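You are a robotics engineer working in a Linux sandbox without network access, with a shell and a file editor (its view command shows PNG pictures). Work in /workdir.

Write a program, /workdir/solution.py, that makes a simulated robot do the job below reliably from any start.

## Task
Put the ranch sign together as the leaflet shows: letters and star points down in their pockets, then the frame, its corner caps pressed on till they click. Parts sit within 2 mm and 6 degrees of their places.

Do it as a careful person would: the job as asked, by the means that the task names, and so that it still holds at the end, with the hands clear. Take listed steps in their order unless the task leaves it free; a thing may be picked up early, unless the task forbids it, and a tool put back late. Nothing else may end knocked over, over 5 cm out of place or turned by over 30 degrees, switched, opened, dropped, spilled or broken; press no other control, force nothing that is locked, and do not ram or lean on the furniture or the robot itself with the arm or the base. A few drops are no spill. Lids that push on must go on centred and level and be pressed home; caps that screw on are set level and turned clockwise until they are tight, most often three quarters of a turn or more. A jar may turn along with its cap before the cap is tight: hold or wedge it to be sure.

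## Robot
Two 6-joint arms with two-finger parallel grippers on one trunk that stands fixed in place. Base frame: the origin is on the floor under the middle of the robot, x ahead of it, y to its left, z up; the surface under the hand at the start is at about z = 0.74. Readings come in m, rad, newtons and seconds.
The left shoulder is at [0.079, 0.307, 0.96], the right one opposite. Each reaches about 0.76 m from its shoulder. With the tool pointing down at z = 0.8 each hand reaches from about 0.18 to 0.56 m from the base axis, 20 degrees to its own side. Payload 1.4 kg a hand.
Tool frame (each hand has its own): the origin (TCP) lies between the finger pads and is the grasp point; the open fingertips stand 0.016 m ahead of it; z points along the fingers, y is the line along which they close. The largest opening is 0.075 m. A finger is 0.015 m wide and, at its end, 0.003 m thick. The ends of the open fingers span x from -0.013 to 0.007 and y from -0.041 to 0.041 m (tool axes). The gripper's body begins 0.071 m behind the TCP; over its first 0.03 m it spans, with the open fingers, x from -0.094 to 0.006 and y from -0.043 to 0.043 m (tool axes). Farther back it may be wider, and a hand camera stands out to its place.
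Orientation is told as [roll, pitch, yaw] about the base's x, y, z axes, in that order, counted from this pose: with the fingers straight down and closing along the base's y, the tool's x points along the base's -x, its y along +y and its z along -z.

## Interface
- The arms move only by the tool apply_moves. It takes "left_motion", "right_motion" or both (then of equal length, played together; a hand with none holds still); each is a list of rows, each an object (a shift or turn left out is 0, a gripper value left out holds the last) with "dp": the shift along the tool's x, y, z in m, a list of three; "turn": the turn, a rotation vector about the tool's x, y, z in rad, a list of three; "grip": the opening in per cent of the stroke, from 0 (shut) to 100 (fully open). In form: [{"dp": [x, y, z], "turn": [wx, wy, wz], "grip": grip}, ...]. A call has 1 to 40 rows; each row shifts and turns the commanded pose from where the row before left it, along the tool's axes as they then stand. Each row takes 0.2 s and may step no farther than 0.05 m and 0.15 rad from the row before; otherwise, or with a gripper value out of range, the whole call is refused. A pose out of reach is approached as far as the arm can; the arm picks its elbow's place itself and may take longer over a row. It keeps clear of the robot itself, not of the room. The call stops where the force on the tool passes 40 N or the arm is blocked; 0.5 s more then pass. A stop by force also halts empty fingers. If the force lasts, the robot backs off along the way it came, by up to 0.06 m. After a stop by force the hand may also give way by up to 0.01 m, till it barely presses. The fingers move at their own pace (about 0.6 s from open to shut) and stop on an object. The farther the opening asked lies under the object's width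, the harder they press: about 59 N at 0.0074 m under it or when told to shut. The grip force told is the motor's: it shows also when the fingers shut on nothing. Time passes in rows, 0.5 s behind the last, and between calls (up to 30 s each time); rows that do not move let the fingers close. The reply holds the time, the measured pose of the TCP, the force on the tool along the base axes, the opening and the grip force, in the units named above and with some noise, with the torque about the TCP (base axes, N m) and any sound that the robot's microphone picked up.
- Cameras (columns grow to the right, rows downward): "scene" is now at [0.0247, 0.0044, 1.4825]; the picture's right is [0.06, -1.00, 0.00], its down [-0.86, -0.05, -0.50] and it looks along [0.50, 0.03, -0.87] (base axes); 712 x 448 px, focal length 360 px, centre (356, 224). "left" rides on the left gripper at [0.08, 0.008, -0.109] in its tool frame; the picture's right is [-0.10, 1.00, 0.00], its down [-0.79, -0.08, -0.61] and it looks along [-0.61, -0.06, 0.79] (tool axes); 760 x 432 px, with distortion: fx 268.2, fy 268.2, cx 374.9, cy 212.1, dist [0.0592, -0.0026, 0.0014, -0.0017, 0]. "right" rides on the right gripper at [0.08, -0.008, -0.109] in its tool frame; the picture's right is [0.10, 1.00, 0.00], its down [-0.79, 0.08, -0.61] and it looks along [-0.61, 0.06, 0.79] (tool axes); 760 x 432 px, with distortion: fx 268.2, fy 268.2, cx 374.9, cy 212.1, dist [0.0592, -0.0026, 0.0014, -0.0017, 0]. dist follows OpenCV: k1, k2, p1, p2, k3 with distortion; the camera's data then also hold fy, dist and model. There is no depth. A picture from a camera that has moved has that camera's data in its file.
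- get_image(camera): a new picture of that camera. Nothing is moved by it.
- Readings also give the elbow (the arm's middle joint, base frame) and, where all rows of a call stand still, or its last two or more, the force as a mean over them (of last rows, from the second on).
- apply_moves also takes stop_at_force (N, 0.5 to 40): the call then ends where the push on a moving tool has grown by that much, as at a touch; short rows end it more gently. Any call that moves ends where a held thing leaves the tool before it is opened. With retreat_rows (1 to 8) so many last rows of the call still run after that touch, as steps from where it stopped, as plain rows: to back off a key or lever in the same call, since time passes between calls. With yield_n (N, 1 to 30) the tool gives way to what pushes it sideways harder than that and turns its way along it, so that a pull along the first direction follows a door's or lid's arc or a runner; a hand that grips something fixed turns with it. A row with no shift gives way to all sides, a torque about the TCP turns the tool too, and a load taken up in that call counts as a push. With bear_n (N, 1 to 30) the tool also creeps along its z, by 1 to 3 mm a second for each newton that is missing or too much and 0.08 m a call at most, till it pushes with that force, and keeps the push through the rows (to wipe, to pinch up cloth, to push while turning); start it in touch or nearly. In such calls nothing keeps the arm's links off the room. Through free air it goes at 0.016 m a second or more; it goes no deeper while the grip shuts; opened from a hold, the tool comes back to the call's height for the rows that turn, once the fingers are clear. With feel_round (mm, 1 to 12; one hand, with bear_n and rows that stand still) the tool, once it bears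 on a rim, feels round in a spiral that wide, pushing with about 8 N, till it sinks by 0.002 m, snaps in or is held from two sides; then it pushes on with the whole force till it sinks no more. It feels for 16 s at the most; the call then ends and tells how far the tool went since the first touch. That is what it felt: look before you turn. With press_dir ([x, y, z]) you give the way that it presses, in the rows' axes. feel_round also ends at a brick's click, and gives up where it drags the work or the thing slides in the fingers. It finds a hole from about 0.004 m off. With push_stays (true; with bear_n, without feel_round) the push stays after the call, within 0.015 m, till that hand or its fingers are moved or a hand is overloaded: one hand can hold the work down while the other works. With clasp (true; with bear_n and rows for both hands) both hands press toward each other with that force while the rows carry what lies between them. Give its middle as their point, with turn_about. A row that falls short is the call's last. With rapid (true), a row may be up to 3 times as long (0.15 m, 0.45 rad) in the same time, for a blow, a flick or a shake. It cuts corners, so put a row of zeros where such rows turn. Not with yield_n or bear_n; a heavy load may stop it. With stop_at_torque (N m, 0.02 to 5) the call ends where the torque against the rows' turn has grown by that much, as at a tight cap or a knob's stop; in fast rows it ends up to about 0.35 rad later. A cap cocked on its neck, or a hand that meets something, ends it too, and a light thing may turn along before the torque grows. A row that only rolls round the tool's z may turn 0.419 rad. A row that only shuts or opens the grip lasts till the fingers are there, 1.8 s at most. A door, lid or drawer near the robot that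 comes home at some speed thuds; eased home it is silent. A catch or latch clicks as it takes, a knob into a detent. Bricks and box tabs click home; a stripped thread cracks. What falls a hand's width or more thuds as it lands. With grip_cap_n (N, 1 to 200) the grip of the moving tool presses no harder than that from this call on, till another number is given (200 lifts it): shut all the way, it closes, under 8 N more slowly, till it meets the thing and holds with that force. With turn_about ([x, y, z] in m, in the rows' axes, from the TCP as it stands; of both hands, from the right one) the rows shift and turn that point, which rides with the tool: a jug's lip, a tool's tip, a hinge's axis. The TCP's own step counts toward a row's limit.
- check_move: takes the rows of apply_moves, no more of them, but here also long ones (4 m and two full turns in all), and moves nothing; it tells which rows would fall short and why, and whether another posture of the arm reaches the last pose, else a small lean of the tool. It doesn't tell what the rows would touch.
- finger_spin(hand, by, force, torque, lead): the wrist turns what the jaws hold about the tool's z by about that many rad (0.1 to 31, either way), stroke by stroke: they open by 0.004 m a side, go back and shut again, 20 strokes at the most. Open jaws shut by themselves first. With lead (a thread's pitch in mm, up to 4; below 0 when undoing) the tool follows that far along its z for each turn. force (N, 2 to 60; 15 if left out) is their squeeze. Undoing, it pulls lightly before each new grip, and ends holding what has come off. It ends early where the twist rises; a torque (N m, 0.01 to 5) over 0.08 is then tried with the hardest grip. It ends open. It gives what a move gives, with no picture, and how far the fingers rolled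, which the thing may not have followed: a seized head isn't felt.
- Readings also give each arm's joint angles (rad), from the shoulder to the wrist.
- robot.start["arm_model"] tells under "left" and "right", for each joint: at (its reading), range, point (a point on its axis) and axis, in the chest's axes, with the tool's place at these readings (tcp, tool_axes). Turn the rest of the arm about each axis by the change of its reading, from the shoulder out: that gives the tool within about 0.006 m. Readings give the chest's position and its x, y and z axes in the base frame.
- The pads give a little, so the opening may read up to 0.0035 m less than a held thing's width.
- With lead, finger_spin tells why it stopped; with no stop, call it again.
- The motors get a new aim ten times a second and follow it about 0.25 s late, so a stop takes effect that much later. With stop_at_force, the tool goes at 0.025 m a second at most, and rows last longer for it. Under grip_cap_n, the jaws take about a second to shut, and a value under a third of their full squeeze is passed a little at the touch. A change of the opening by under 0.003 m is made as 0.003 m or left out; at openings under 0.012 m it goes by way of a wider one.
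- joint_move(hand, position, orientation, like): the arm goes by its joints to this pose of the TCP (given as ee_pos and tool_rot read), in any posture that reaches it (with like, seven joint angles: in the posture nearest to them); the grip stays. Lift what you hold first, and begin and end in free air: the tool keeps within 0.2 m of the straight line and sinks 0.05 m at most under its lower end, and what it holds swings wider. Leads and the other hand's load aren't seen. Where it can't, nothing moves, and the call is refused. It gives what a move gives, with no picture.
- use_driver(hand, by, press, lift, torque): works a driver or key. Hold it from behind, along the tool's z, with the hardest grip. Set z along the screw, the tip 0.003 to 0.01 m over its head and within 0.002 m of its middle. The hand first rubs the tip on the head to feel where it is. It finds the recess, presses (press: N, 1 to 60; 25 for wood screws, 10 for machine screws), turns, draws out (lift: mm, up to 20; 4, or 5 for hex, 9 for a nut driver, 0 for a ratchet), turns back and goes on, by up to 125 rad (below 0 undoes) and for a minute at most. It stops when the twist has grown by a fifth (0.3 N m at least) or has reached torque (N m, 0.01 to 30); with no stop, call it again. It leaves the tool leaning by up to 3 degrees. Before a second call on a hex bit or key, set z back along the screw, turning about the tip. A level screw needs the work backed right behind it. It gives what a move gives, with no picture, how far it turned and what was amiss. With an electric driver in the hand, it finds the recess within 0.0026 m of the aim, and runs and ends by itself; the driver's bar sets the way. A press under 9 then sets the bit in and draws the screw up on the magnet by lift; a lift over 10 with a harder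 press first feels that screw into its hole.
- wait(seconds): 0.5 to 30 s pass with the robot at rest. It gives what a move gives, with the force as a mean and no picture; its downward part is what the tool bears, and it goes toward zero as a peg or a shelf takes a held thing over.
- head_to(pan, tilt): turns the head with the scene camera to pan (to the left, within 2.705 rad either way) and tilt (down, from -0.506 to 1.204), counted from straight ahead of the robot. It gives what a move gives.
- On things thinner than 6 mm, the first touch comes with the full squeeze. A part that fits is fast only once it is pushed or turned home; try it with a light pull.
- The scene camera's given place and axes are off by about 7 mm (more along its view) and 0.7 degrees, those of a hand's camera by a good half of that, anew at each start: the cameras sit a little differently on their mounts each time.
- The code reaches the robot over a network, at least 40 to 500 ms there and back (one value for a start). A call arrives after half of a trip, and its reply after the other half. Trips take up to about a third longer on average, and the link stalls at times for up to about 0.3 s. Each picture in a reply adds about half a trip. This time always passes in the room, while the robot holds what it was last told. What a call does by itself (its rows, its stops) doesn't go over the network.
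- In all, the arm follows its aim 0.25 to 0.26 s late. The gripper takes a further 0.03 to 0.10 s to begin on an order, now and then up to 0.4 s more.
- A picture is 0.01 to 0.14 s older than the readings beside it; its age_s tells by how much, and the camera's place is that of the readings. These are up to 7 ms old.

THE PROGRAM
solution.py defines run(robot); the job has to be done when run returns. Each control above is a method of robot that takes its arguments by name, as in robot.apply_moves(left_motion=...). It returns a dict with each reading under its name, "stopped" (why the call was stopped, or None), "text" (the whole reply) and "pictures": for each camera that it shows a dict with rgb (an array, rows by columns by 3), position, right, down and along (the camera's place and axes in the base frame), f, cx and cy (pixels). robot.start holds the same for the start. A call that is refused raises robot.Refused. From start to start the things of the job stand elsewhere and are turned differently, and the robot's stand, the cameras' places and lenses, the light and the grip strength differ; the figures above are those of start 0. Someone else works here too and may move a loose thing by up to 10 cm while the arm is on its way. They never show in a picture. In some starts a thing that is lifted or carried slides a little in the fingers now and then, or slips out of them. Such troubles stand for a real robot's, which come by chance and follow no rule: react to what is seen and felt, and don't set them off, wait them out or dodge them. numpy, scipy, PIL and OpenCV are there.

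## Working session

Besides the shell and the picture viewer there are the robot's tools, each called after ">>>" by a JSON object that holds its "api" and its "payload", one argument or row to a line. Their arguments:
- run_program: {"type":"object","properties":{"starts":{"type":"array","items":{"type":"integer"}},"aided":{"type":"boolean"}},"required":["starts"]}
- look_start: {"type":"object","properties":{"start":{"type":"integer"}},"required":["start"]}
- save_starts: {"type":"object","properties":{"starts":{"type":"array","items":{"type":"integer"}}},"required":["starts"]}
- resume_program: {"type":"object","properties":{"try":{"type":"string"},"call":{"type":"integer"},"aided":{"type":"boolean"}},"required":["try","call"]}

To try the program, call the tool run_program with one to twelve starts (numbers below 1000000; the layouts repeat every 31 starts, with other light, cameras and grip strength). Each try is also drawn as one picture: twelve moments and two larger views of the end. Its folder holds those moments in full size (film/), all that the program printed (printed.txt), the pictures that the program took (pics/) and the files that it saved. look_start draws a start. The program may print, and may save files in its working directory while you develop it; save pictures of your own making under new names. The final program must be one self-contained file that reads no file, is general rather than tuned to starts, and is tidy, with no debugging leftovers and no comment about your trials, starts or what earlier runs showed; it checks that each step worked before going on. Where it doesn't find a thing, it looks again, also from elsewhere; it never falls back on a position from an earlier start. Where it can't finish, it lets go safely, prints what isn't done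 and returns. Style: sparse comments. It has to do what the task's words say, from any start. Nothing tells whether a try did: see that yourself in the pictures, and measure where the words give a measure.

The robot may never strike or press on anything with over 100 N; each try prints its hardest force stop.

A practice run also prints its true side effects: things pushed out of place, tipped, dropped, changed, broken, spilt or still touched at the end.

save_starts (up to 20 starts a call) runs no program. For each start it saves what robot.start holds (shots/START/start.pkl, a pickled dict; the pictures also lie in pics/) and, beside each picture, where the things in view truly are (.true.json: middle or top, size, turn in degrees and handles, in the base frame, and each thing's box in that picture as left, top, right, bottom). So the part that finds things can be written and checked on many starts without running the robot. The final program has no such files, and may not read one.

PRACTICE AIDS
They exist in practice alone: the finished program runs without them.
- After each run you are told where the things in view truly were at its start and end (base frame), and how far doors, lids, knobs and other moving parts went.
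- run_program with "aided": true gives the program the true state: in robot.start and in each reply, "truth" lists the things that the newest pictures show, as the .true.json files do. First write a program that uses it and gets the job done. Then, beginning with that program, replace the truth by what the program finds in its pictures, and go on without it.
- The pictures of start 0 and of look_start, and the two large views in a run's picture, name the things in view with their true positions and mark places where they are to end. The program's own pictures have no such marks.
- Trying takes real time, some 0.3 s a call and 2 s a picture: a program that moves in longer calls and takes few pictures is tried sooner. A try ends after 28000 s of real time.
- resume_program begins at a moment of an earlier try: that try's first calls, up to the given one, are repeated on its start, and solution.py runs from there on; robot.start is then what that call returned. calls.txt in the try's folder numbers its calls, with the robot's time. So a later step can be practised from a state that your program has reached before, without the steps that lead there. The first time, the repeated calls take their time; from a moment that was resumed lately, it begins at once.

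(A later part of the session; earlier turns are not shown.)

```bash
cd /workdir; sed -n 420,460p src/i_job.py; cat src/h_plan.py
```

```text
    def complete(self, kinds):
        """Works till all parts of these kinds show home."""
        checked, self.stale = False, True
        for _ in range(8 * sum(len(kind.places) for kind in kinds) + 12):
            try:
                if self.stale:
                    self.look()
                if self.bench.lacking(kinds):
                    checked = False
                    self.advance(kinds)
                elif checked or kinds == [CAP]:
                    return True
                else:
                    self.inspect([p for kind in kinds for p in self.bench.placed(kind).values()])
                    checked = True
            except MISHAPS:
                note('\nTROUBLE!', *mishap())  #DEV
                self.stale = True
        return False

    def run(self):
        for arm in self.arms:
            try:
                arm.jump(PARKS[arm.side])
            except Trouble:
                arm.go(PARKS[arm.side], 0.04)
        done = all(self.complete(kinds) for kinds in dev_stages(STAGES))
        for _ in range(3):
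            with suppress(*MISHAPS):
                self.park()
        if not done:
            lacking = Counter(kind.name for kind in (self.bench.lacking(KINDS) if self.bench else KINDS))
            print("Not done. Still to be placed:", ", ".join(f"{name} x{n}" for name, n in lacking.items()) or "none, but unchecked")


def run(robot):
    Job(robot).run()


# ---------------------------------------------------------------- grasps

PAD = np.array([(6.3, 15.5), (-4.5, 15.5), (-17.5, 1.6), (-52, -41), (6.3, -41)])
LEANS = (-30, -15, 0, 10, 20, 28, 35, 41, 46)
RISE, WITHDRAWAL = 0.045, 0.036


def hand_points():
    """Points on the hand (tool axes), and the way each goes as the jaws open."""
    points = []
    for z in (15.5, 12, 8, 4, 0, -6, -16, -30, -45, -60):
        back = np.interp(-z, -PAD[1:4, 1], PAD[1:4, 0])
        thick = np.interp(-z, (-15.5, 12, 54), (2.8, 7.4, 25))
        points += [(x, way * thick, z, way) for x in np.linspace(back, 6.3, 6 if z > -10 else 4) for way in (-1, 1)]
        points += [(x, 0, z, way) for x in (back, 6.3) for way in (-1, 1)]
    points += [(x, y, z, 0) for x in (-94, -45, 6) for y in (-50, 0, 50) for z in (-68, -120)]
    points += [(x, y, z, 0) for x in (66, 98) for y in (-24, 0, 24) for z in (-102, -130)]
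    points += [(35, y, -125, 0) for y in (-15, 15)] + [(x, y, -185, 0) for x, y in circle(48, -44, 0, 6)]
    points = np.array(points, float)
    return points[:, :3] * MM, np.outer(points[:, 3], (0, 0.5, 0))


HAND_POINTS, HAND_OPENS = hand_points()
BULK = np.array([(x, way * y, -125) for x, y in ((98, 24), (6, 50), (-94, 50)) for way in (-1, 1)]) * MM


class Grasp:
    """A way to hold a part: the tool's pose in the part's frame, from figures in mm and degrees."""

    def __init__(self, x, y, heading, width, cost, tip, top, lean):
        self.lean, self.width, self.cost = lean * DEG, width * MM, cost + (lean / (45 if lean > 0 else 30)) ** 2
        ahead, _, up = apply(tool((0, 0, 0), 0, self.lean), np.insert(PAD, 1, 0, 1)).T
        low = up.min()
        cut = [ahead[k - 1] + (ahead[k] - ahead[k - 1]) * (h - up[k - 1]) / (up[k] - up[k - 1])
               for h in [low + 0.55 * (top - tip)] for k in range(len(up)) if (up[k] > h) != (up[k - 1] > h)]
        self.pinch = np.array([x, y, (tip + top) / 2]) * MM
        self.T = flat(x * MM, y * MM, tip * MM, heading * DEG) @ tool((-np.mean(cut) * MM, 0, -low * MM), 0, self.lean)

    def squeezed(self, seen):
        """The part's pose in the tool's frame once the pads have centred it and turned it square."""
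        ideal = inv(self.T)
        point, turn = apply(seen, self.pinch), to_vec(seen @ self.T)[4]
        point[1] = apply(ideal, self.pinch)[1]
        return pose(ry(turn) @ ideal[:3, :3], point) @ shift(*-self.pinch)


def grasp_table(pinches, tip, top, turns=(0, 180)):
    return [Grasp(x, y, heading + turn, width, cost, tip - 2.5 * (lean > 38), top, lean)
            for x, y, heading, width, cost in pinches for turn in turns for lean in LEANS]


UPRIGHTS = [(0, 0, 90, 40, 0), (14.5, 0, 0, 52, 0.6), (-14.5, 0, 0, 52, 0.6)]
GRASPS = {kind: grasp_table(pinches, 7.5, 18) for kind, pinches in zip(LETTER_KINDS, (
    [(-1, 10, 90, 38, 0.2), (-14.5, 0, 0, 52, 0.6)],
    [(-s * 1.9, -19.8, 90 + s * 15.1, 40.5, 0.3) for s in (-1, 1)],
    UPRIGHTS, [(0, 13, 90, 40, 0.4), (0, -13, 90, 40, 0.4), (0, 0, 0, 52, 0)], UPRIGHTS))}
GRASPS[STAR] = grasp_table([(-s * 1.35, -4, 90 + s * 17.4, 20.8, 0) for s in (-1, 1)], 8, 17.5)
GRASPS[SHORT] = grasp_table([(-65, 0, 0, 22, 0), (-40, 0, 0, 22, 0.5)], 5.5, 16, [0])
GRASPS[LONG] = grasp_table([(-110, 0, 0, 22, 0), (-85, 0, 0, 22, 0.5)], 5.5, 16, [0])
GRASPS[CAP] = grasp_table([(0, 0, 0, 19.8, 0)], 5.5, 12, [0])
GRASPS.update({lie: grasp_table([(0, lie.pinch, 90, np.ptp(lie.outline[:, 0]) / MM, 0)], 9.5, 17) for lie in TUMBLED})


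def rolled(lie):
    """A tumbled part's pose when it is held past its balance, with its edge or the finger under it just down."""
    R = ry(-62 * DEG)
    return pose(R, (0.012, 0, -(np.vstack([lie.shape.V, (lie.outline[:, 0].min() - 0.004, 0, 0.009)]) @ R[2]).min()))


class Entry:
    """A way into a pocket: tilted, one corner first, which then slides against its walls (mm and degrees).

    The part rises from that corner steeply in the direction across, and gently in the direction along.
    """

    def __init__(self, corner, across, along, steep=10, off=3.5):
        self.point, self.across, self.along = (np.array([*v, 0.0]) for v in (np.array(corner) * MM, across, along))
        slope = (steep * self.across + 4 * self.along) * DEG
        self.tilt, self.off = np.array([slope[1], -slope[0], 0]), off * MM
        self.hover, self.cost = self.pose(1, 1, 14, 1), 0
        self.stations = np.array([self.pose(1, 1, -1, 1), np.eye(4)])

    def pose(self, across, along, height, tilt, yaw=0.0):
        """The part's pose in its place's frame; height is the corner's, above the board's face."""
        spot = self.point + self.off * (across * self.across + along * self.along) + (0, 0, (POCKET + height) * MM)
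        return to_pose(np.r_[spot, tilt * self.tilt + (0, 0, yaw * DEG)]) @ shift(*-self.point)


class Threading:
    """A way onto a pin, for the hole whose mouth is at this point of the part (mm and degrees).

    The part comes down pitched, so that the pin's edge dips into the hole and stops it as it slides on.
    """

    def __init__(self, x, z, top, pitch, bank=0):
        self.point, self.top, self.pitch, self.bank = np.array([x, 0, z]) * MM, top * MM, pitch * DEG, bank * DEG
        self.depth, self.way = top - z if abs(bank) <= 5 else 5, np.sign(pitch)
        self.hover, self.cost = self.pose(-3.5, 0, 10, 1), abs(bank) / 4 + (abs(bank) > 5)
        self.stations = np.array([self.pose(0, 0, 0, 1), self.pose(0, 0, -self.depth, 0)])

    def pose(self, x, y, height, tilt, yaw=0.0):
        """The part's pose in its place's frame; height is the mouth's, above the pin's top."""
        spot = (self.point[0] + self.way * x * MM, y * MM, self.top + height * MM)
        return pose(rz(yaw) @ ry(-tilt * self.pitch) @ rx(self.bank), spot) @ shift(*-self.point)


def corner_entries(x, y, signs=((-1, -1), (-1, 1), (1, -1), (1, 1))):
    return [Entry((a * x, b * y), (-a, 0), (0, -b)) for a, b in signs]


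BANKS = (0, 3, -3, 5, -5, 9, -9, 13, -13, 17, -17)
ENTRIES = dict(zip(LETTER_KINDS, (
    corner_entries(20, 26, [(-1, -1), (-1, 1)]) + corner_entries(18, 19, [(1, 1)]),
    [Entry((a * x, -26 * b), (-0.966 * a, -0.26), (-0.26 * a * b, 0.966 * b))
     for a in (-1, 1) for x, b in ((21, 1), (7, -1))],
    corner_entries(20, 26, [(-1, -1), (1, 1)]), corner_entries(20, 18), corner_entries(20, 26))))
ENTRIES[STAR] = [Entry((0, -23.25), (0, 1), (0, 0), 12, 7)]
ENTRIES[SHORT] = [Threading(-103, 0, PIN_TOP, 8, bank) for bank in BANKS]
ENTRIES[LONG] = [Threading(-149, 8, PIN_TOP, 8, bank) for bank in BANKS]
ENTRIES[CAP] = [Threading(0, 0, PIN_TOP - 16, pitch) for pitch in (13, -13)]


# ---------------------------------------------------------------- routes

def room(blocks, T, opening):
    """The hand's clearance at each of these tool poses; what isn't a fingertip is held to a wider berth."""
    X = (HAND_POINTS + HAND_OPENS * np.reshape(opening, (-1, 1, 1))) @ T[:, :3, :3].transpose(0, 2, 1)
    X = X + T[:, None, :3, 3]
    gap, low, high = X[..., 2] - TABLE_Z + 0.002, X.min(1) - 0.02, X.max(1) + 0.02
    for block in blocks:
        near = ((low < (*block.corners.max(0), block.top)) & (high > (*block.corners.min(0), 0))).all(1)
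        gap[near] = np.minimum(gap[near], block.gap(X[near]))
    return (gap - 0.004 * (HAND_POINTS[:, 2] < -0.02)).min(1)


def crowding(gap):
    return np.where(gap < -0.001, np.inf, 2 * np.maximum(1 - gap / 0.004, 0) ** 2)


def strain(arm, T, spare=0.007):
    """What it costs the arm to work at these tool poses; infinite where it can't."""
    behind = (T[..., 0, :3] @ BULK.T).min(-1) + T[..., 0, 3]
    cost = np.maximum((0.21 - behind) / 0.018, 0) ** 2
    for lift in (0, 0.03):
        q, slack = arm.body.rough(shift(z=lift) @ T)
        margin = np.minimum(q - JOINT_LOW, JOINT_HIGH - q).min(-1)
        stretch = np.maximum(1 - slack / 0.04, 0) ** 2 + 5 * np.maximum(1 - slack / 0.02, 0) ** 2
        cost = cost + np.where((slack < spare) | (margin < 0.05), np.inf, stretch + np.maximum(1 - margin / 0.25, 0) ** 2)
    return 0.75 * cost


def rim_of(kind):
    P = hull(kind.outline)
    return np.vstack([np.linspace(a, b, 2 + int(norm(b - a) / 0.012)) for a, b in zip(P, np.roll(P, 1, 0))])


class Move:
    """One carry of a part: to its place, by one of the entries, or (with no place) to a spot on the way."""

    def __init__(self, part, arm, grasp, start, skew, end, place=None, entries=()):
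        self.part, self.arm, self.grasp, self.start, self.skew = part, arm, grasp, start, skew
        self.end, self.place, self.entries = end, place, entries


class Planner:
    """Weighs all ways to bring a part to a place, directly or set down between for another grasp."""

    RELAY, YAWS = 1.5, 18

    def __init__(self, bench, arms, part, sour):
        self.bench, self.part, self.kind, self.blocks = bench, part, part.kind, bench.blocks(part)
        self.holds = [(arm, grasp) for arm in arms for grasp in GRASPS[part.kind]]
        self.arms, self.tools = arms, np.array([grasp.T for _, grasp in self.holds])
        self.widths = np.array([grasp.width for _, grasp in self.holds])
        self.own = np.array([grasp.cost + sour[arm, grasp] for arm, grasp in self.holds])
        self.starts = list(product(twins(part.kind, part.T), self.skews()))
        poses = np.array([T @ skew for T, skew in self.starts])
        self.taking = np.minimum(self.costs(poses, 0.008), self.costs(poses, 0.004) + 3)
        self.taking += [8 * (tilt_of(skew) > 0) + 20 * tilt_of(skew) for _, skew in self.starts]
        if part.kind not in TUMBLED:
            self.ends = [(place, T) for place in bench.open_places(part.kind)
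                         for T in twins(part.kind, bench.goal(part.kind, place))]
            self.entering = self.entry_costs()
            self.placing = self.entering.min((1, 2))

    def skews(self):
        """A far rail may be taken with the hand rolled about it; on a pin it follows the pads only a little."""
        angles = (0,) if self.kind not in RAILS else (0, 4, -4) if self.bench.pinned(self.part) else BANKS
        return [shift(z=0.011) @ pose(rx(angle * DEG)) @ shift(z=-0.011) for angle in angles]

    def costs(self, poses, spare=None):
        """The cost of each hold with the part at each pose; with spare, also of the room round the open hand."""
        T = poses.reshape(-1, 4, 4) @ self.tools[:, None]
        cost = np.vstack([strain(arm, half) for arm, half in zip(self.arms, np.split(T, len(self.arms)))])
        if spare is not None:
            h, k = np.nonzero(np.isfinite(cost))
            cost[h, k] += crowding(room(self.blocks, T[h, k], self.widths[h] + spare))
        return cost.reshape(-1, *poses.shape[:-2])

    def entry_costs(self):
        entries, placed = ENTRIES[self.kind], self.bench.placed(self.kind)
        poses = np.array([[T @ entry.stations for entry in entries] for _, T in self.ends])
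        cost = np.maximum(self.costs(poses[:, :, 0], 0), self.costs(poses[:, :, 1], 0.003))
        cost += np.array([entry.cost for entry in entries])
        cost += np.array([(grasp.lean / (32 * DEG)) ** 2 for _, grasp in self.holds])[:, None, None]
        if self.kind is STAR and placed:
            cost += np.array([2.0 * all((place + k) % 5 not in placed for k in (-1, 1)) for place, _ in self.ends])[:, None]
        return cost

    def spots(self):
        """Poses on bare table or board, and how unhandy each is."""
        B, cell = self.bench.board, 0.002
        free = np.zeros((500, 700), np.uint8)

        def cells(X):
            return np.round(outline_at(X, inv(B)) / cell + (350, 250)).astype(np.int32)

        def paint(corners, value):
            cv2.fillConvexPoly(free, cells(corners), value)

        for outline, value in ((TABLE, 1), (box(0.179, 0.133), 0), (box(0.160, 0.114), 1)):
            paint(outline_at(outline, B), value)
        for kind in LETTER_KINDS + [STAR]:
            for T in kind.places:
                paint(hull(outline_at(kind.outline, B @ T)), 0)
        for block in self.blocks[2:]:
            paint(block.corners, 0)
        paint(box(0.21, 1), 0)
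        free = cv2.distanceTransform(free, cv2.DIST_L2, 3) * cell
        grid = np.mgrid[-380:381:40, -180:141:40].reshape(2, -1).T * MM
        middles = [xy for xy in outline_at(grid, B) if free[tuple(cells(xy)[::-1])] > 0.025]
        turns = np.array([pose(rz(yaw_of(B) + 2 * np.pi * k / self.YAWS)) for k in range(self.YAWS)])
        poses = np.array([shift(*xy, self.bench.floor(xy)) @ turns for xy in middles])
        at = cells(rim_of(self.kind) @ poses[..., :2, :2].swapaxes(-1, -2) + poses[..., None, :2, 3])
        gap = free[at[..., 1].clip(0, 499), at[..., 0].clip(0, 699)].min(-1)
        away = np.linalg.norm(poses[..., :2, 3] - B[:2, 3], axis=-1)
        murky = (self.kind.whole is CAP) & (poses[..., 2, 3] > TABLE_Z)
        return poses, np.where(gap < 0.012, np.inf, 2 * np.maximum(1 - gap / 0.028, 0) ** 2 + 2 * away + 3 * murky)

    def refuge(self, first, attitude=np.eye(4)):
        """The best hold, given a first cost for each, and the pose to let the part go in with it; or None."""
        poses, unhandy = self.spots()
        far = np.min([np.linalg.norm((poses[..., :3, 3] - arm.body.shoulder)[..., :2], axis=-1) for arm in self.arms], 0)
        poses = poses @ attitude
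        cost = self.costs(poses) + unhandy + 30 * np.maximum(np.abs(far - 0.38) - 0.06, 0) + first[:, None, None]
        order = np.argsort(cost, None)[:np.isfinite(cost).sum()]
        for k in range(0, min(len(order), 6000), 300):
            h, spot, yaw = np.unravel_index(order[k:k + 300], cost.shape)
            T = poses[spot, yaw] @ self.tools[h]
            clear = T.copy()
            clear[:, :2, 3] += WITHDRAWAL * poses[spot, yaw][:, :2, 2]
            gaps = np.minimum(*(room(self.blocks, U, self.widths[h] + 0.008) for U in (T, clear)))
            total = cost[h, spot, yaw] + crowding(gaps)
            if np.isfinite(total.min()):
                return h[total.argmin()], poses[spot, yaw][total.argmin()]

    def relay(self):
        """The cheapest start of a route by way of one or two spots: (cost, hold, spot's pose)."""
        poses, unhandy = self.spots()
        cost = self.costs(poses) + unhandy / 2
        checked, copies = np.zeros(cost.shape, bool), round(2 * np.pi / self.kind.period) if self.kind.period else self.YAWS
        first = self.own + self.taking.min(1) + self.RELAY

        def onward(rest):
            best = (cost + (self.own + rest)[:, None, None]).min(0)
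            return np.tile(best.reshape(len(poses), copies, -1).min(1), copies)

        for _ in range(30):
            twice = (cost + onward(self.placing)).min((1, 2)) + 2 * self.RELAY
            total = cost + onward(np.minimum(self.placing, twice)) + first[:, None, None]
            h, spot, yaw = np.unravel_index(total.argmin(), total.shape)
            if checked[h, spot, yaw] or not np.isfinite(total[h, spot, yaw]):
                break
            hs, yaws = np.nonzero(np.isfinite(cost[:, spot]))
            cost[hs, spot, yaws] += crowding(room(self.blocks, poses[spot, yaws] @ self.tools[hs], self.widths[hs] + 0.008))
            checked[:, spot] = True
        return total[h, spot, yaw] if checked[h, spot, yaw] else np.inf, h, poses[spot, yaw]

    def move(self, hold, *end):
        return Move(self.part, *self.holds[hold], *self.starts[self.taking[hold].argmin()], *end)

    def best(self):
        self.total = 0  #DEV
        if self.kind in TUMBLED:
            way = self.refuge(self.own + self.taking.min(1), rolled(self.kind))
            return way and self.move(*way)
        if not np.isfinite(self.taking.min() + self.placing.min()):
            return None
        direct = self.own + self.taking.min(1) + self.placing
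        h = direct.argmin()
        self.total = direct[h]  #DEV
        if direct[h] > (self.own + self.taking.min(1)).min() + (self.own + self.placing).min() + self.RELAY + 0.3:
            cost, hold, spot = self.relay()
            if cost < direct[h]:
                self.total = cost  #DEV
                return self.move(hold, spot)
        if not np.isfinite(direct[h]):
            return None
        k = self.entering[h].min(1).argmin()
        costs = self.entering[h, k]
        entries = [ENTRIES[self.kind][e] for e in np.argsort(costs) if costs[e] < costs.min() + 0.6]
        place, end = self.ends[k]
        return self.move(h, end, place, entries)


def hidden(blocks, arm, T, point):
    """Whether something tall stands between the hand's camera and a point."""
    X = np.linspace((T @ arm.body.lens)[:3, 3], point, 16)
    return any(block.gap(X).min() < 0.004 for block in blocks if block.top > CEILING)


class Drag:
    """A stroke that draws a part along, with the back of a shut fingertip laid over its far edge."""

    WEDGE = 9.4 * DEG

    def __init__(self, part, arm, heading, length, lean, side, beyond):
        self.part, self.arm, self.out, self.stroke = part, arm, rz(heading)[:, 0], shift(*-length * rz(heading)[:, 0])
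        kind, slope = part.kind, np.tan(np.pi / 2 - lean - self.WEDGE)
        ridges = np.linspace(*kind.shape.V[kind.shape.edges[:, :2].T], 17).reshape(-1, 3)
        ahead, aside, up = ((ridges - kind.hub) @ part.T[:3, :3].T @ rz(heading)).T
        k = np.argmax(up + slope * ahead - 0.08 * np.abs(aside))
        self.touch, self.point = ridges[k], np.array([-1.4, 2.8 * side, 15.5]) * MM
        self.hand = tool(beyond * (self.out - (0, 0, slope)), heading + side * np.pi / 2, 0, -side * lean) @ shift(*-self.point)
        bearing = self.touch - np.outer((0.4, 0.5, 0.6, 0.75), up[k] * self.out @ part.T[:3, :3])
        tips = (Block(kind.outline, 0).beside(bearing) > 0).sum()
        self.cost = (lean / (35 * DEG)) ** 2 + (aside[k] / 0.008) ** 2 + 2 * tips + 600 * (0.006 - beyond)

    @property
    def start(self):
        return shift(*apply(self.part.T, self.touch)) @ self.hand


def best_drag(bench, arms, part):
    """The stroke that best brings a part within reach and into the open, or None."""
    blocks, ways, middle = bench.blocks(part), [], part.T[:3, 3]
    rim, table = np.insert(rim_of(part.kind), 2, 0.002, 1), Block(outline_at(TABLE, bench.board), 0)
    for heading, length in product(np.arange(0, 360, 10) * DEG, (0.05, 0.028)):
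        path = np.array([shift(*-s * rz(heading)[:, 0]) for s in np.linspace(0, length, 5)])
        X = np.array([apply(T @ part.T, rim) for T in path])
        gaps = np.min([block.gap(X).min(1) for block in blocks if block.top > middle[2]], 0)
        if gaps.min() < min(gaps[0], 0.002) - MM or table.beside(X[-1]).max() > -0.01:
            continue
        if len({bench.floor(apply(T, middle)) for T in path}) > 1:
            continue
        for arm in arms:
            way = (middle - arm.body.shoulder)[:2]
            if way @ rz(heading)[:2, 0] < norm(way) - max(2 * (0.78 - norm(way)), 0.1):
                continue
            far = norm((apply(path[-1], middle) - arm.body.shoulder)[:2])
            cost = 3 * max(1 - gaps[-1] / 0.025, 0) ** 2 + 100 * max(far - 0.5, 0) + 20 * (0.05 - length)
            for lean, side, beyond in product(np.array([30, 40, 47, 52, 56, 60, 63, 66]) * DEG, (-1, 1), (0.006, 0.0035)):
                drag = Drag(part, arm, heading, length, lean, side, beyond)
                effort = strain(arm, path @ drag.start, 0.001).max()
                if np.isfinite(effort):
                    ways.append((cost + effort + drag.cost + crowding(room(blocks, path @ drag.start, 0).min())
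                                 + 2 * hidden(blocks, arm, drag.start, middle), drag))
    cost, drag = min(ways, key=lambda way: way[0], default=(np.inf, None))
    return drag if np.isfinite(cost) else None


def best_press(bench, arms, part):
    """An arm and a way to set its shut fingertips on a rail's higher end, or None."""
    x, blocks, ways = np.sign(part.T[2, 0]) * (part.kind.radius / MM - 40), bench.blocks(part), []
    for arm, heading, lean in product(arms, range(0, 360, 30), (0, 10, 20, 30, 40)):
        press = Grasp(x, 0, heading, 0, 0, 16, 17, lean)
        T = part.T @ press.T
        ways.append((press.cost + strain(arm, T) + crowding(room(blocks, T[None], 0)[0]), arm, press))
    cost, *way = min(ways, key=lambda way: way[0])
    return way if np.isfinite(cost) else None


def viewpoint(bench, arms, busy, point, used=()):
    """An arm and a tool pose from which its camera looks aslant at a point, not from the sides used before."""
    ways, blocks = [], bench.blocks()
    for arm, turn, lean, back in product(arms, (0, 0.8, -0.8), (0, 20, 35, 45, 55), (0.075, 0.125)):
        way = point - arm.body.shoulder
        T = tool(point, np.arctan2(way[1], way[0]) + turn, lean * DEG) @ shift(0.02, 0, -back)
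        cost = strain(arm, T) + crowding(room(blocks, T[None], STROKE)[0] - 0.01) + 4 * hidden(blocks, arm, T, point)
        cost += abs(turn) + abs(lean - 20) / 30 + 25 * back + 3 * (arm is not busy)
        ways.append((cost + 4 * any(norm(to_vec(inv(T) @ U)[3:]) < 0.6 for U in used), arm, T))
    cost, arm, T = min(ways, key=lambda way: way[0])
    if not np.isfinite(cost):
        raise Trouble("no hand gets a view of the part")
    return arm, T
```

```bash
cd /workdir; cat dev/devblock.py; cat dev/sm.py
```

```text
# ================================================================ DEV ONLY
import os, sys, pickle, time, traceback
np.set_printoptions(suppress=True, precision=3, linewidth=200)
_OUT, _LOG, _SIGHTS, _STATE = None, [], [], {}
def note(*a, **k):
    print(*[str(x).replace('  ', ' ').replace('  ', ' ') if isinstance(x, np.ndarray) else x for x in a], **k, file=_OUT, flush=True)
def mmdeg(T): return (to_vec(T) / spread(1, 1, 1, 1, 1, 1)).round(1)
def mishap():
    e = sys.exc_info()[1]
    return (str(e)[:110],) if isinstance(e, Trouble) else (traceback.format_exc(),)
_RESTS = []
def keep_rest(a, n): _RESTS.append((a.side, n, a.goal.copy(), a.play.copy(), a.load.copy(), np.array([np.zeros(6) + t for t in a.trim]), a.body.q.copy(), bool(a.held), len(_LOG)))
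def dev_stages(S): return [S[k] for k in _CFG.get('stages', range(5))]
def keep_sight(s):
    b, a = s.bench, s.arm
    _SIGHTS.append(dict(n=len(_LOG), side=a.side, z=a.body.z.copy(), P=a.body.P.copy(), q=a.body.q.copy(), spot=a.body.spot, width=a.width,
                        grasp=a.grasp, taken=a.taken, held=b.parts.index(a.held) if a.held in b.parts else None, board=b.board,
                        parts=[((KINDS + TUMBLED).index(p.kind), p.T, p.place) for p in b.parts], by=sys._getframe(2).f_code.co_name))
    note('#%d' % len(_LOG), end=' ')
_NAMES = {'wooden %s letter' % k.name.lower(): k for k in LETTER_KINDS}
_NAMES.update({'star point': STAR, 'short frame rail': SHORT, 'long frame rail': LONG, 'corner cap': CAP})
def truth_of(part, goal):
    T = [t for t in _LOG[-1]['reply'].get('truth', []) if _NAMES.get(t['name']) is part.kind.whole]
    if not T: return ''
    t = min(T, key=lambda t: norm(t['centre'] - goal[:3, 3]))
    return 'TRUTH z%.3f tilt %s' % (t['centre'][2], t['tilt']) if norm(t['centre'] - goal[:3, 3]) < .04 else ''
class Logged:
    def __init__(s, robot): s.robot, s.start, s.Refused = robot, robot.start, robot.Refused
    def __getattr__(s, name):
        def f(**k):
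            r = getattr(s.robot, name)(**k); c = dict(r)
            if c.get('pictures'): c['pictures'] = {n: {a: b for a, b in p.items() if a != 'rgb'} for n, p in c['pictures'].items()}
            _LOG.append(dict(name=name, args=k, reply=c))
            if r.get('stopped'): note('STOP', r['stopped'][:150])
            if r.get('heard'): note('HEARD', r['heard'], end=' ')
            return r
        return f
_run = run
def run(robot):
    global _OUT
    _OUT, t0 = open('out.txt', 'w'), time.time()
    _modes()
    try: _run(Logged(robot))
    except Exception: traceback.print_exc(file=_OUT); print('CRASH')
    finally:
        note('\nreal', round(time.time() - t0), 'cpu', round(time.process_time()), 'clock', max(l['reply'].get('clock', 0) for l in _LOG))
        pickle.dump(dict(log=_LOG, sights=_SIGHTS, rests=_RESTS), open('log.pkl', 'wb'))
def _modes():
    if _CFG.get('until'):
        advance = Job.advance
        def limited(job, kinds):
            if job.link.now['clock'] > _CFG['until']: raise KeyError('time is up')
            advance(job, kinds)
        Job.advance = limited
    if _CFG.get('far') or _CFG.get('only'):
        ignored, loose, look = [], Bench.loose, Job.look
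        def far_look(job):
            first = job.bench is None
            look(job)
            if first and _CFG.get('only'):
                for p in job.bench.parts:
                    if min(norm(p.T[:2, 3] - xy) for xy in _CFG['only']) > .03: ignored.append(Part(p.kind, p.T))
                    else: p.doubted = True
            elif first:
                ignored.extend(Part(p.kind, p.T) for p in job.bench.parts if p.score < .68 or
                               min(norm((p.T[:3, 3] - a.body.shoulder)[:2]) for a in job.arms) < .63 or Planner(job.bench, job.arms, p, job.sour).best())
        Job.look = far_look
        Bench.loose = lambda b, kinds=KINDS: [p for p in loose(b, kinds) if kinds is KINDS or not any(alike(p, q) for q in ignored)]
        Bench.lacking = lambda b, kinds: [p.kind for p in b.loose(kinds)]
    if _CFG.get('drop'):
        fit_in, left = Job.fit_in, list(_CFG['drop'])
        def dropping(job, move):
            arm, part = move.arm, move.part
            todo = [d for d in left if d[0] == part.kind.name[:3]]
            if not todo: return fit_in(job, move)
            left.remove(todo[0])
            _, how, height = todo[0]
            if how == 'place':
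                T = shift(z=height) @ move.end @ to_pose([0.004, 0.01, 0, 0.2, 0.3, 0.2])
            else:
                planner = Planner(job.bench, job.arms, part, job.sour)
                A = shift(z=height) @ pose(ry(how * DEG) if part.kind is STAR else ry(how * DEG))
                T = planner.refuge(np.where([hold == (arm, move.grasp) for hold in planner.holds], 0, np.inf), A)
                if not T: note('NO DROP SPOT'); return fit_in(job, move)
                T = T[1]
            job.hover(arm, T)
            arm.grip(0.06)
            arm.go(shift(*(0.03 * T[:3, 2] + (0, 0, 0.02))) @ arm.at)
            arm.held = None
            raise Trouble('DROPPED ON PURPOSE')
        Job.fit_in = dropping
import sys,re,glob
for run in sorted(glob.glob('/workdir/runs/'+sys.argv[1])):
    s=open(run+'/out.txt').read(); print('==',run[14:])
    s=re.sub(r'\[[^\]]*\]|\([-\d. ]+\)','',s)
    s=re.sub(r'#\d+ |\b[bph][01]\.\d\d[/|]?[\d.]* |\bd\d+\.\d |miss |end |w-[\d.]+|down |-> |lean |\(via[^)]*\)|HEARD snap|calibrated \w+ \d|TRUTH |tilt 0\b','',s)
    s=re.sub(r'\n\s+(try|LEFT)',r' \1',s); s=re.sub(r'\n\s*(s\d)',r' \1',s); s=re.sub(r'\n\s*\n',' ',s); s=re.sub(r'\n ',' ',s); s=re.sub(' +',' ',s)
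    s=re.sub(r's(\d\.\d\d)/\d+ off ',r's\1/',s).replace('star point','st').replace(' rail','').replace('left','L').replace('right','R').replace('to None','relay').replace('try ','t').replace('True','T').replace('False','F')
    print(s[:int(sys.argv[2]) if len(sys.argv)>2 else 6000])
```

```bash
cd /workdir; cat src/a_geom.py src/b_mesh.py src/c_parts.py
```

```text
from collections import Counter
from contextlib import suppress
from itertools import product

import numpy as np
import cv2
from scipy.ndimage import gaussian_filter1d, maximum_filter1d
from scipy.spatial.transform import Rotation

cv2.setNumThreads(1)
MM = 0.001
DEG = np.pi / 180


# ---------------------------------------------------------------- poses

def rx(a):
    c, s = np.cos(a), np.sin(a)
    return np.array([[1, 0, 0], [0, c, -s], [0, s, c]])


def ry(a):
    c, s = np.cos(a), np.sin(a)
    return np.array([[c, 0, s], [0, 1, 0], [-s, 0, c]])


def rz(a):
    c, s = np.cos(a), np.sin(a)
    return np.array([[c, -s, 0], [s, c, 0], [0, 0, 1]])


def pose(R=None, p=(0, 0, 0)):
    T = np.eye(4)
    if R is not None:
        T[:3, :3] = R
    T[:3, 3] = p
    return T


def shift(x=0.0, y=0.0, z=0.0):
    return pose(None, (x, y, z))


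def flat(x, y, z, yaw):
    return pose(rz(yaw), (x, y, z))


def inv(T):
    return pose(T[:3, :3].T, -T[:3, :3].T @ T[:3, 3])


def apply(T, X):
    return np.asarray(X) @ T[:3, :3].T + T[:3, 3]


def to_pose(v):
    return pose(cv2.Rodrigues(np.array(v[3:], float))[0], v[:3])


def to_vec(T):
    return np.r_[T[:3, 3], Rotation.from_matrix(T[:3, :3]).as_rotvec()]


def tidy(T):
    u, _, v = np.linalg.svd(T[:3, :3])
    return pose(u @ v, T[:3, 3])


def between(A, B, part):
    return A @ to_pose(part * to_vec(inv(A) @ B))


def yaw_of(T):
    return np.arctan2(T[1, 0] - T[0, 1], T[0, 0] + T[1, 1])


def tilt_of(T):
    return np.arccos(np.clip(T[2, 2], -1, 1))


def wrap(a, period=2 * np.pi):
    return (a + period / 2) % period - period / 2


def norm(v):
    return float(np.linalg.norm(v))


def spread(x, y, z, tilt_x, tilt_y, yaw):
    """A pose's uncertainty, given in mm and degrees."""
    return np.array([x * MM, y * MM, z * MM, tilt_x * DEG, tilt_y * DEG, yaw * DEG])


def carried(sigma, T):
    """The covariance of a pose T that rides on a frame with this uncertainty."""
    A = np.kron(np.eye(2), T[:3, :3].T)
    A[:3, 3:] = T[:3, :3].T @ np.cross(np.eye(3), T[:3, 3]).T
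    return A * sigma ** 2 @ A.T


# ---------------------------------------------------------------- shapes

class Shape:
    """Flat faces in painting order (by layer, then from far to near)."""

    def __init__(self):
        self.V, self.faces = np.zeros((0, 3)), []

    def points(self, P):
        self.V = np.vstack([self.V, P])
        return list(range(len(self.V) - len(P), len(self.V)))

    def face(self, loops, colour, layer, smooth=False):
        self.faces.append((loops, colour, layer, smooth))

    def ring(self, outline, z):
        return self.points(np.c_[outline, np.full(len(outline), z)] * MM)

    def band(self, low, high, colour, layer, smooth=False):
        for k in range(len(low)):
            self.face([[low[k - 1], low[k], high[k], high[k - 1]]], colour, layer, smooth)

    def prism(self, outline, z0, z1, top, side, layer=0, holes=(), hole_z=None, hole_side=None):
        loops = []
        for k, line in enumerate([outline, *holes]):
            line = np.array(line, float)[::-1 if k else 1]
            loops.append(self.ring(line, z1))
            low = self.ring(line, hole_z if k and hole_z is not None else z0)
            self.band(low, loops[-1], hole_side if k and hole_side else side, layer, is_round(line))
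        self.face(loops, top, layer + 1)
        return self

    def lathe(self, profile, colour, top, layer=0, at=(0, 0)):
        rings = [self.ring(circle(r, *at), z) for r, z in profile]
        for low, high in zip(rings, rings[1:]):
            self.band(low, high, colour, layer, True)
        self.face([rings[-1]], top, layer + 1, top == colour)
        return self

    def done(self):
        normals, sides = [], {}
        for f, (loops, *_) in enumerate(self.faces):
            P = self.V[loops[0]]
            n = np.cross(P, np.roll(P, -1, 0)).sum(0)
            normals.append(n / norm(n))
            for loop in loops:
                for a, b in zip(loop, loop[1:] + loop[:1]):
                    sides.setdefault((min(a, b), max(a, b)), []).append(f)
        self.normals = np.array(normals)
        self.centres = np.array([self.V[f[0][0]].mean(0) for f in self.faces])
        self.colours = np.array([f[1] for f in self.faces], float)
        self.layers = np.array([f[2] for f in self.faces])
        self.edges = np.array([(a, b, f[0], f[-1]) for (a, b), f in sides.items()])
        smooth = np.array([f[3] for f in self.faces])
        f, g = self.edges[:, 2:].T
        self.soft = smooth[f] & smooth[g] & (f != g)
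        return self


def circle(r, x=0.0, y=0.0, n=20):
    a = np.arange(n) * 2 * np.pi / n
    return np.c_[x + r * np.cos(a), y + r * np.sin(a)]


def is_round(line):
    return len(line) == 20


def box(x, y):
    return np.array([(-x, -y), (x, -y), (x, y), (-x, y)], float)


# ---------------------------------------------------------------- the kit (mm; x right and y up on the sign)

TABLE_Z, FACE_Z = 0.74, 0.7575
POCKET, PIN_TOP = 4.4, 24.5
PINS = box(149, 103)
LETTERS = {
    "R": ([(-20, -26), (-9, -26), (-9, -6), (-2, -6), (7.5, -26), (20, -26), (10, -4.2), (18, 2), (18, 19),
           (11, 26), (-20, 26)], [[(-9, 4.6), (7.2, 4.6), (7.2, 15.8), (-9, 15.8)]]),
    "A": ([(-21, -26), (-9.7, -26), (-7, -16), (7, -16), (9.7, -26), (21, -26), (7, 26), (-7, 26)],
          [[(-4.7, -6.4), (4.7, -6.4), (0.8, 9), (-0.8, 9)]]),
    "N": ([(-20, -26), (-9, -26), (-9, 2), (-7, 2), (8, -26), (20, -26), (20, 26), (9, 26), (9, -2), (7, -2),
           (-8, 26), (-20, 26)], []),
    "C": ([(-20, -18), (-12, -26), (12, -26), (20, -18), (20, -8), (9, -8), (9, -15), (-9, -15), (-9, 15),
           (9, 15), (9, 8), (20, 8), (20, 18), (12, 26), (-12, 26), (-20, 18)], []),
    "H": ([(-20, -26), (-9, -26), (-9, -5.5), (9, -5.5), (9, -26), (20, -26), (20, 26), (9, 26), (9, 5.5),
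           (-9, 5.5), (-9, 26), (-20, 26)], []),
}
KITE = np.array([(0, -23.25), (10.85, -8.1), (1.05, 23.5), (-1.05, 23.5), (-10.85, -8.1)])
KITE_POCKET = np.array([(0, -23.6), (11.13, -8.05), (0, 27.1), (-11.13, -8.05)])
WOOD, WOOD_SIDE, BORE, IRON = (235, 175, 100), (130, 85, 40), (70, 40, 20), (50, 48, 46)


def grown(outline, by):
    P = np.array(outline, float)
    n = (np.roll(P, -1, 0) - P)[:, ::-1] * (1, -1)
    n /= np.linalg.norm(n, axis=1, keepdims=True)
    m = np.roll(n, 1, 0)
    return P + by * (n + m) / (1 + (n * m).sum(1, keepdims=True))


def letter_shape(name, foot):
    return Shape().prism(LETTERS[name][0], foot, 18, (235, 220, 185), (125, 95, 55), 0, LETTERS[name][1])


def star_shape(foot):
    s = Shape()
    low, high, apex = s.ring(KITE, foot), s.ring(KITE, 17.5), s.ring([(0, -8.2)], 22.8)[0]
    s.band(low, high, (120, 30, 25), 0)
    for k in range(len(KITE)):
        s.face([[high[k - 1], high[k], apex]], (190, 55, 45), 1)
    return s


def rail_shape(half, lap_on_top):
    s, holes = Shape(), [circle(4.4, x) for x in (11 - half, half - 11)]
    for z, layer in ((0, 0), (8, 2)):
        if (z > 0) == lap_on_top:
            s.prism(box(half, 11), z, z + 8, WOOD, WOOD_SIDE, layer, holes, None, BORE)
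        else:
            s.prism(box(half - 22.3, 11), z, z + 8, WOOD, WOOD_SIDE, layer)
    return s


class Kind:
    """A sort of part. Its frame lies in the middle of its underside; period is its symmetry about z."""

    def __init__(self, name, shape, outline, height, period, places=(), sunk=None):
        self.name, self.shape, self.period, self.whole = name, shape.done(), period, self
        self.sunk = sunk.done() if sunk else self.shape
        self.outline, self.height = np.array(outline, float) * MM, height * MM
        self.radius = np.linalg.norm(self.outline, axis=1).max()
        self.places = [flat(x * MM, y * MM, z * MM, yaw) for x, y, z, yaw in places]
        moments = cv2.moments(np.float32(outline))
        self.hub = np.array([moments["m10"], moments["m01"], 0]) / moments["m00"] * MM


def hull(points):
    return points[cv2.convexHull(np.float32(points), returnPoints=False)[:, 0]]


def tumbled(kind, down, onward, pinch, period=2 * np.pi):
    """The part lying with the side down underneath. Rolled over toward its -x, it gets to lie on the side onward."""
    z = -np.array(down) / norm(down)
    y = np.cross(onward, z) / norm(np.cross(onward, z))
    R, shape = np.array([np.cross(y, z), y, z]), Shape()
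    V = kind.shape.V @ R.T
    origin = np.r_[(V.min(0) + V.max(0))[:2] / 2, V[:, 2].min()]
    shape.V, shape.faces = V - origin, list(kind.shape.faces)
    shape.face([list(np.flatnonzero(kind.shape.V[:, 2] == 0)[::-1])], shape.faces[0][1], 0)
    lie = Kind(kind.name, shape, hull(shape.V[:, :2] / MM), shape.V[:, 2].max() / MM, period)
    lie.whole, lie.pinch = kind, (R @ pinch - origin / MM)[1]
    return lie


LETTER_KINDS = [Kind(name, letter_shape(name, 0), LETTERS[name][0], 18, 2 * np.pi / (1 + (name in "NH")),
                     [(51 * (k - 2), -53.62, -POCKET, 0)], letter_shape(name, POCKET))
                for k, name in enumerate(LETTERS)]
STAR = Kind("star point", star_shape(0), KITE, 23, 2 * np.pi,
            [(-27.8 * np.sin(a), 30.3 + 27.8 * np.cos(a), -POCKET, a) for a in np.arange(5) * 72 * DEG],
            star_shape(POCKET))
SHORT = Kind("short rail", rail_shape(114, False), box(114, 11), 16, np.pi,
             [(x, 0, 0, np.pi / 2) for x in (149, -149)])
LONG = Kind("long rail", rail_shape(160, True), box(160, 11), 16, np.pi, [(0, y, 0, 0) for y in (103, -103)])
CAP = Kind("cap", Shape().lathe([(9.9, 0), (9.9, 11.7), (8.6, 13.7), (5.2, 15.5), (0.5, 16)], IRON, IRON),
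           circle(10), 16, 0, [(x, y, 16, 0) for x, y in PINS])
KINDS = LETTER_KINDS + [STAR, SHORT, LONG, CAP]
RAILS = (SHORT, LONG)
TUMBLED = [tumbled(CAP, (1, 0, 0), (0, 0, -1), (0, 0, 8)), tumbled(CAP, (0, 0, 1), (1, 0, 0), (0, 0, 8), 0)]
TUMBLED += [tumbled(STAR, down, onward, (0, y, 20)) for s in (-1, 1) for down, onward, y in (
    ((0.955 * s, 0.296, 0), (0, 0, -1), -16), ((0.434 * s, 0.134, 0.891), (0.955 * s, 0.296, 0), -8.2))]


def board_shape():
    pockets = [grown(LETTERS[k.name][0], 0.27) + k.places[0][:2, 3] / MM for k in LETTER_KINDS]
    pockets += [KITE_POCKET @ T[:2, :2].T + T[:2, 3] / MM for T in STAR.places]
    s = Shape().prism(box(178.9, 132.8), -17.5, -8.4, (205, 150, 90), (120, 80, 40))
    s.face([s.ring(box(140, 95), -POCKET)], (160, 100, 55), 2)
    return s.prism(box(160, 114.2), -8.4, 0, (105, 72, 52), (40, 22, 12), 3, pockets, -POCKET).done()


def pin_shape(foot):
    return Shape().lathe([(4, foot), (4, PIN_TOP - 1), (3, PIN_TOP)], (130, 100, 55), (235, 195, 135)).done()


BOARD, PIN = board_shape(), {foot: pin_shape(foot) for foot in (0, 8, 16)}

# The left gripper's outlines as its camera sees them (tool axes, mm), each with the way it goes as the jaws open.
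PALM = [(0, [(-0.1, -39.7, -70.7), (0.5, 42.9, -70.8), (-0.5, 42.9, -79.7), (-14.3, 52.2, -83.5),
             (-13.9, 53.2, -120), (-13.8, -47.8, -120), (-17.8, -47.1, -74.1), (2.4, -35.4, -75.6)]),
        (1, [(5.7, -35, -64.8), (7.9, -32.2, -64.5), (5.9, 23.9, -63.1), (4.1, 25.3, -69.1), (-23.5, 25.5, -69),
             (-18.2, -35.6, -70.2), (7.3, -34.9, -69.6)])]
FINGERS = [(-1, [(6, -0.2, 15.6), (6.2, -2.8, 15.5), (6.6, -7.4, -12.1), (6.9, -24.7, -54.2), (7, -24.6, -62.3),
                 (-44.3, -24.6, -62.4), (-46.7, 5.2, -62.5), (-52.3, -1.9, -40.8), (-17.5, -0.2, 1.6),
                 (-4.5, 0, 15.5)]),
           (1, [(6.2, 0.1, 14.9), (-4.4, 0.1, 15.3), (-17.6, 0.1, 0.9), (-45.1, 1.9, -30.6), (-40.6, -2.4, -61.8),
                (4, 25.4, -69.2), (6.2, 23.7, -49.7), (6.7, 7.5, -12.2), (6.3, 2.7, 15.7)])]


def gripper_shape(outlines, sign, width):
    s = Shape()
    for way, line in outlines:
        P = (np.array(line) * MM + (0, way * width / 2, 0)) * (1, sign, 1)
        facing = np.cross(P, np.roll(P, -1, 0)).sum(0) @ (lens_place(sign)[:3, 3] - P.mean(0)) > 0
        s.face([s.points(P)[::1 if facing else -1]], (52, 50, 48), 0)
    return s.done()


def lens_place(sign):
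    axes = [(-0.0979 * sign, 0.9952, 0), (-0.7862, -0.0774 * sign, -0.6131), (-0.6101, -0.06 * sign, 0.7901)]
    return tidy(pose(np.array(axes).T, (0.0803, 0.0079 * sign, -0.1088)))
```

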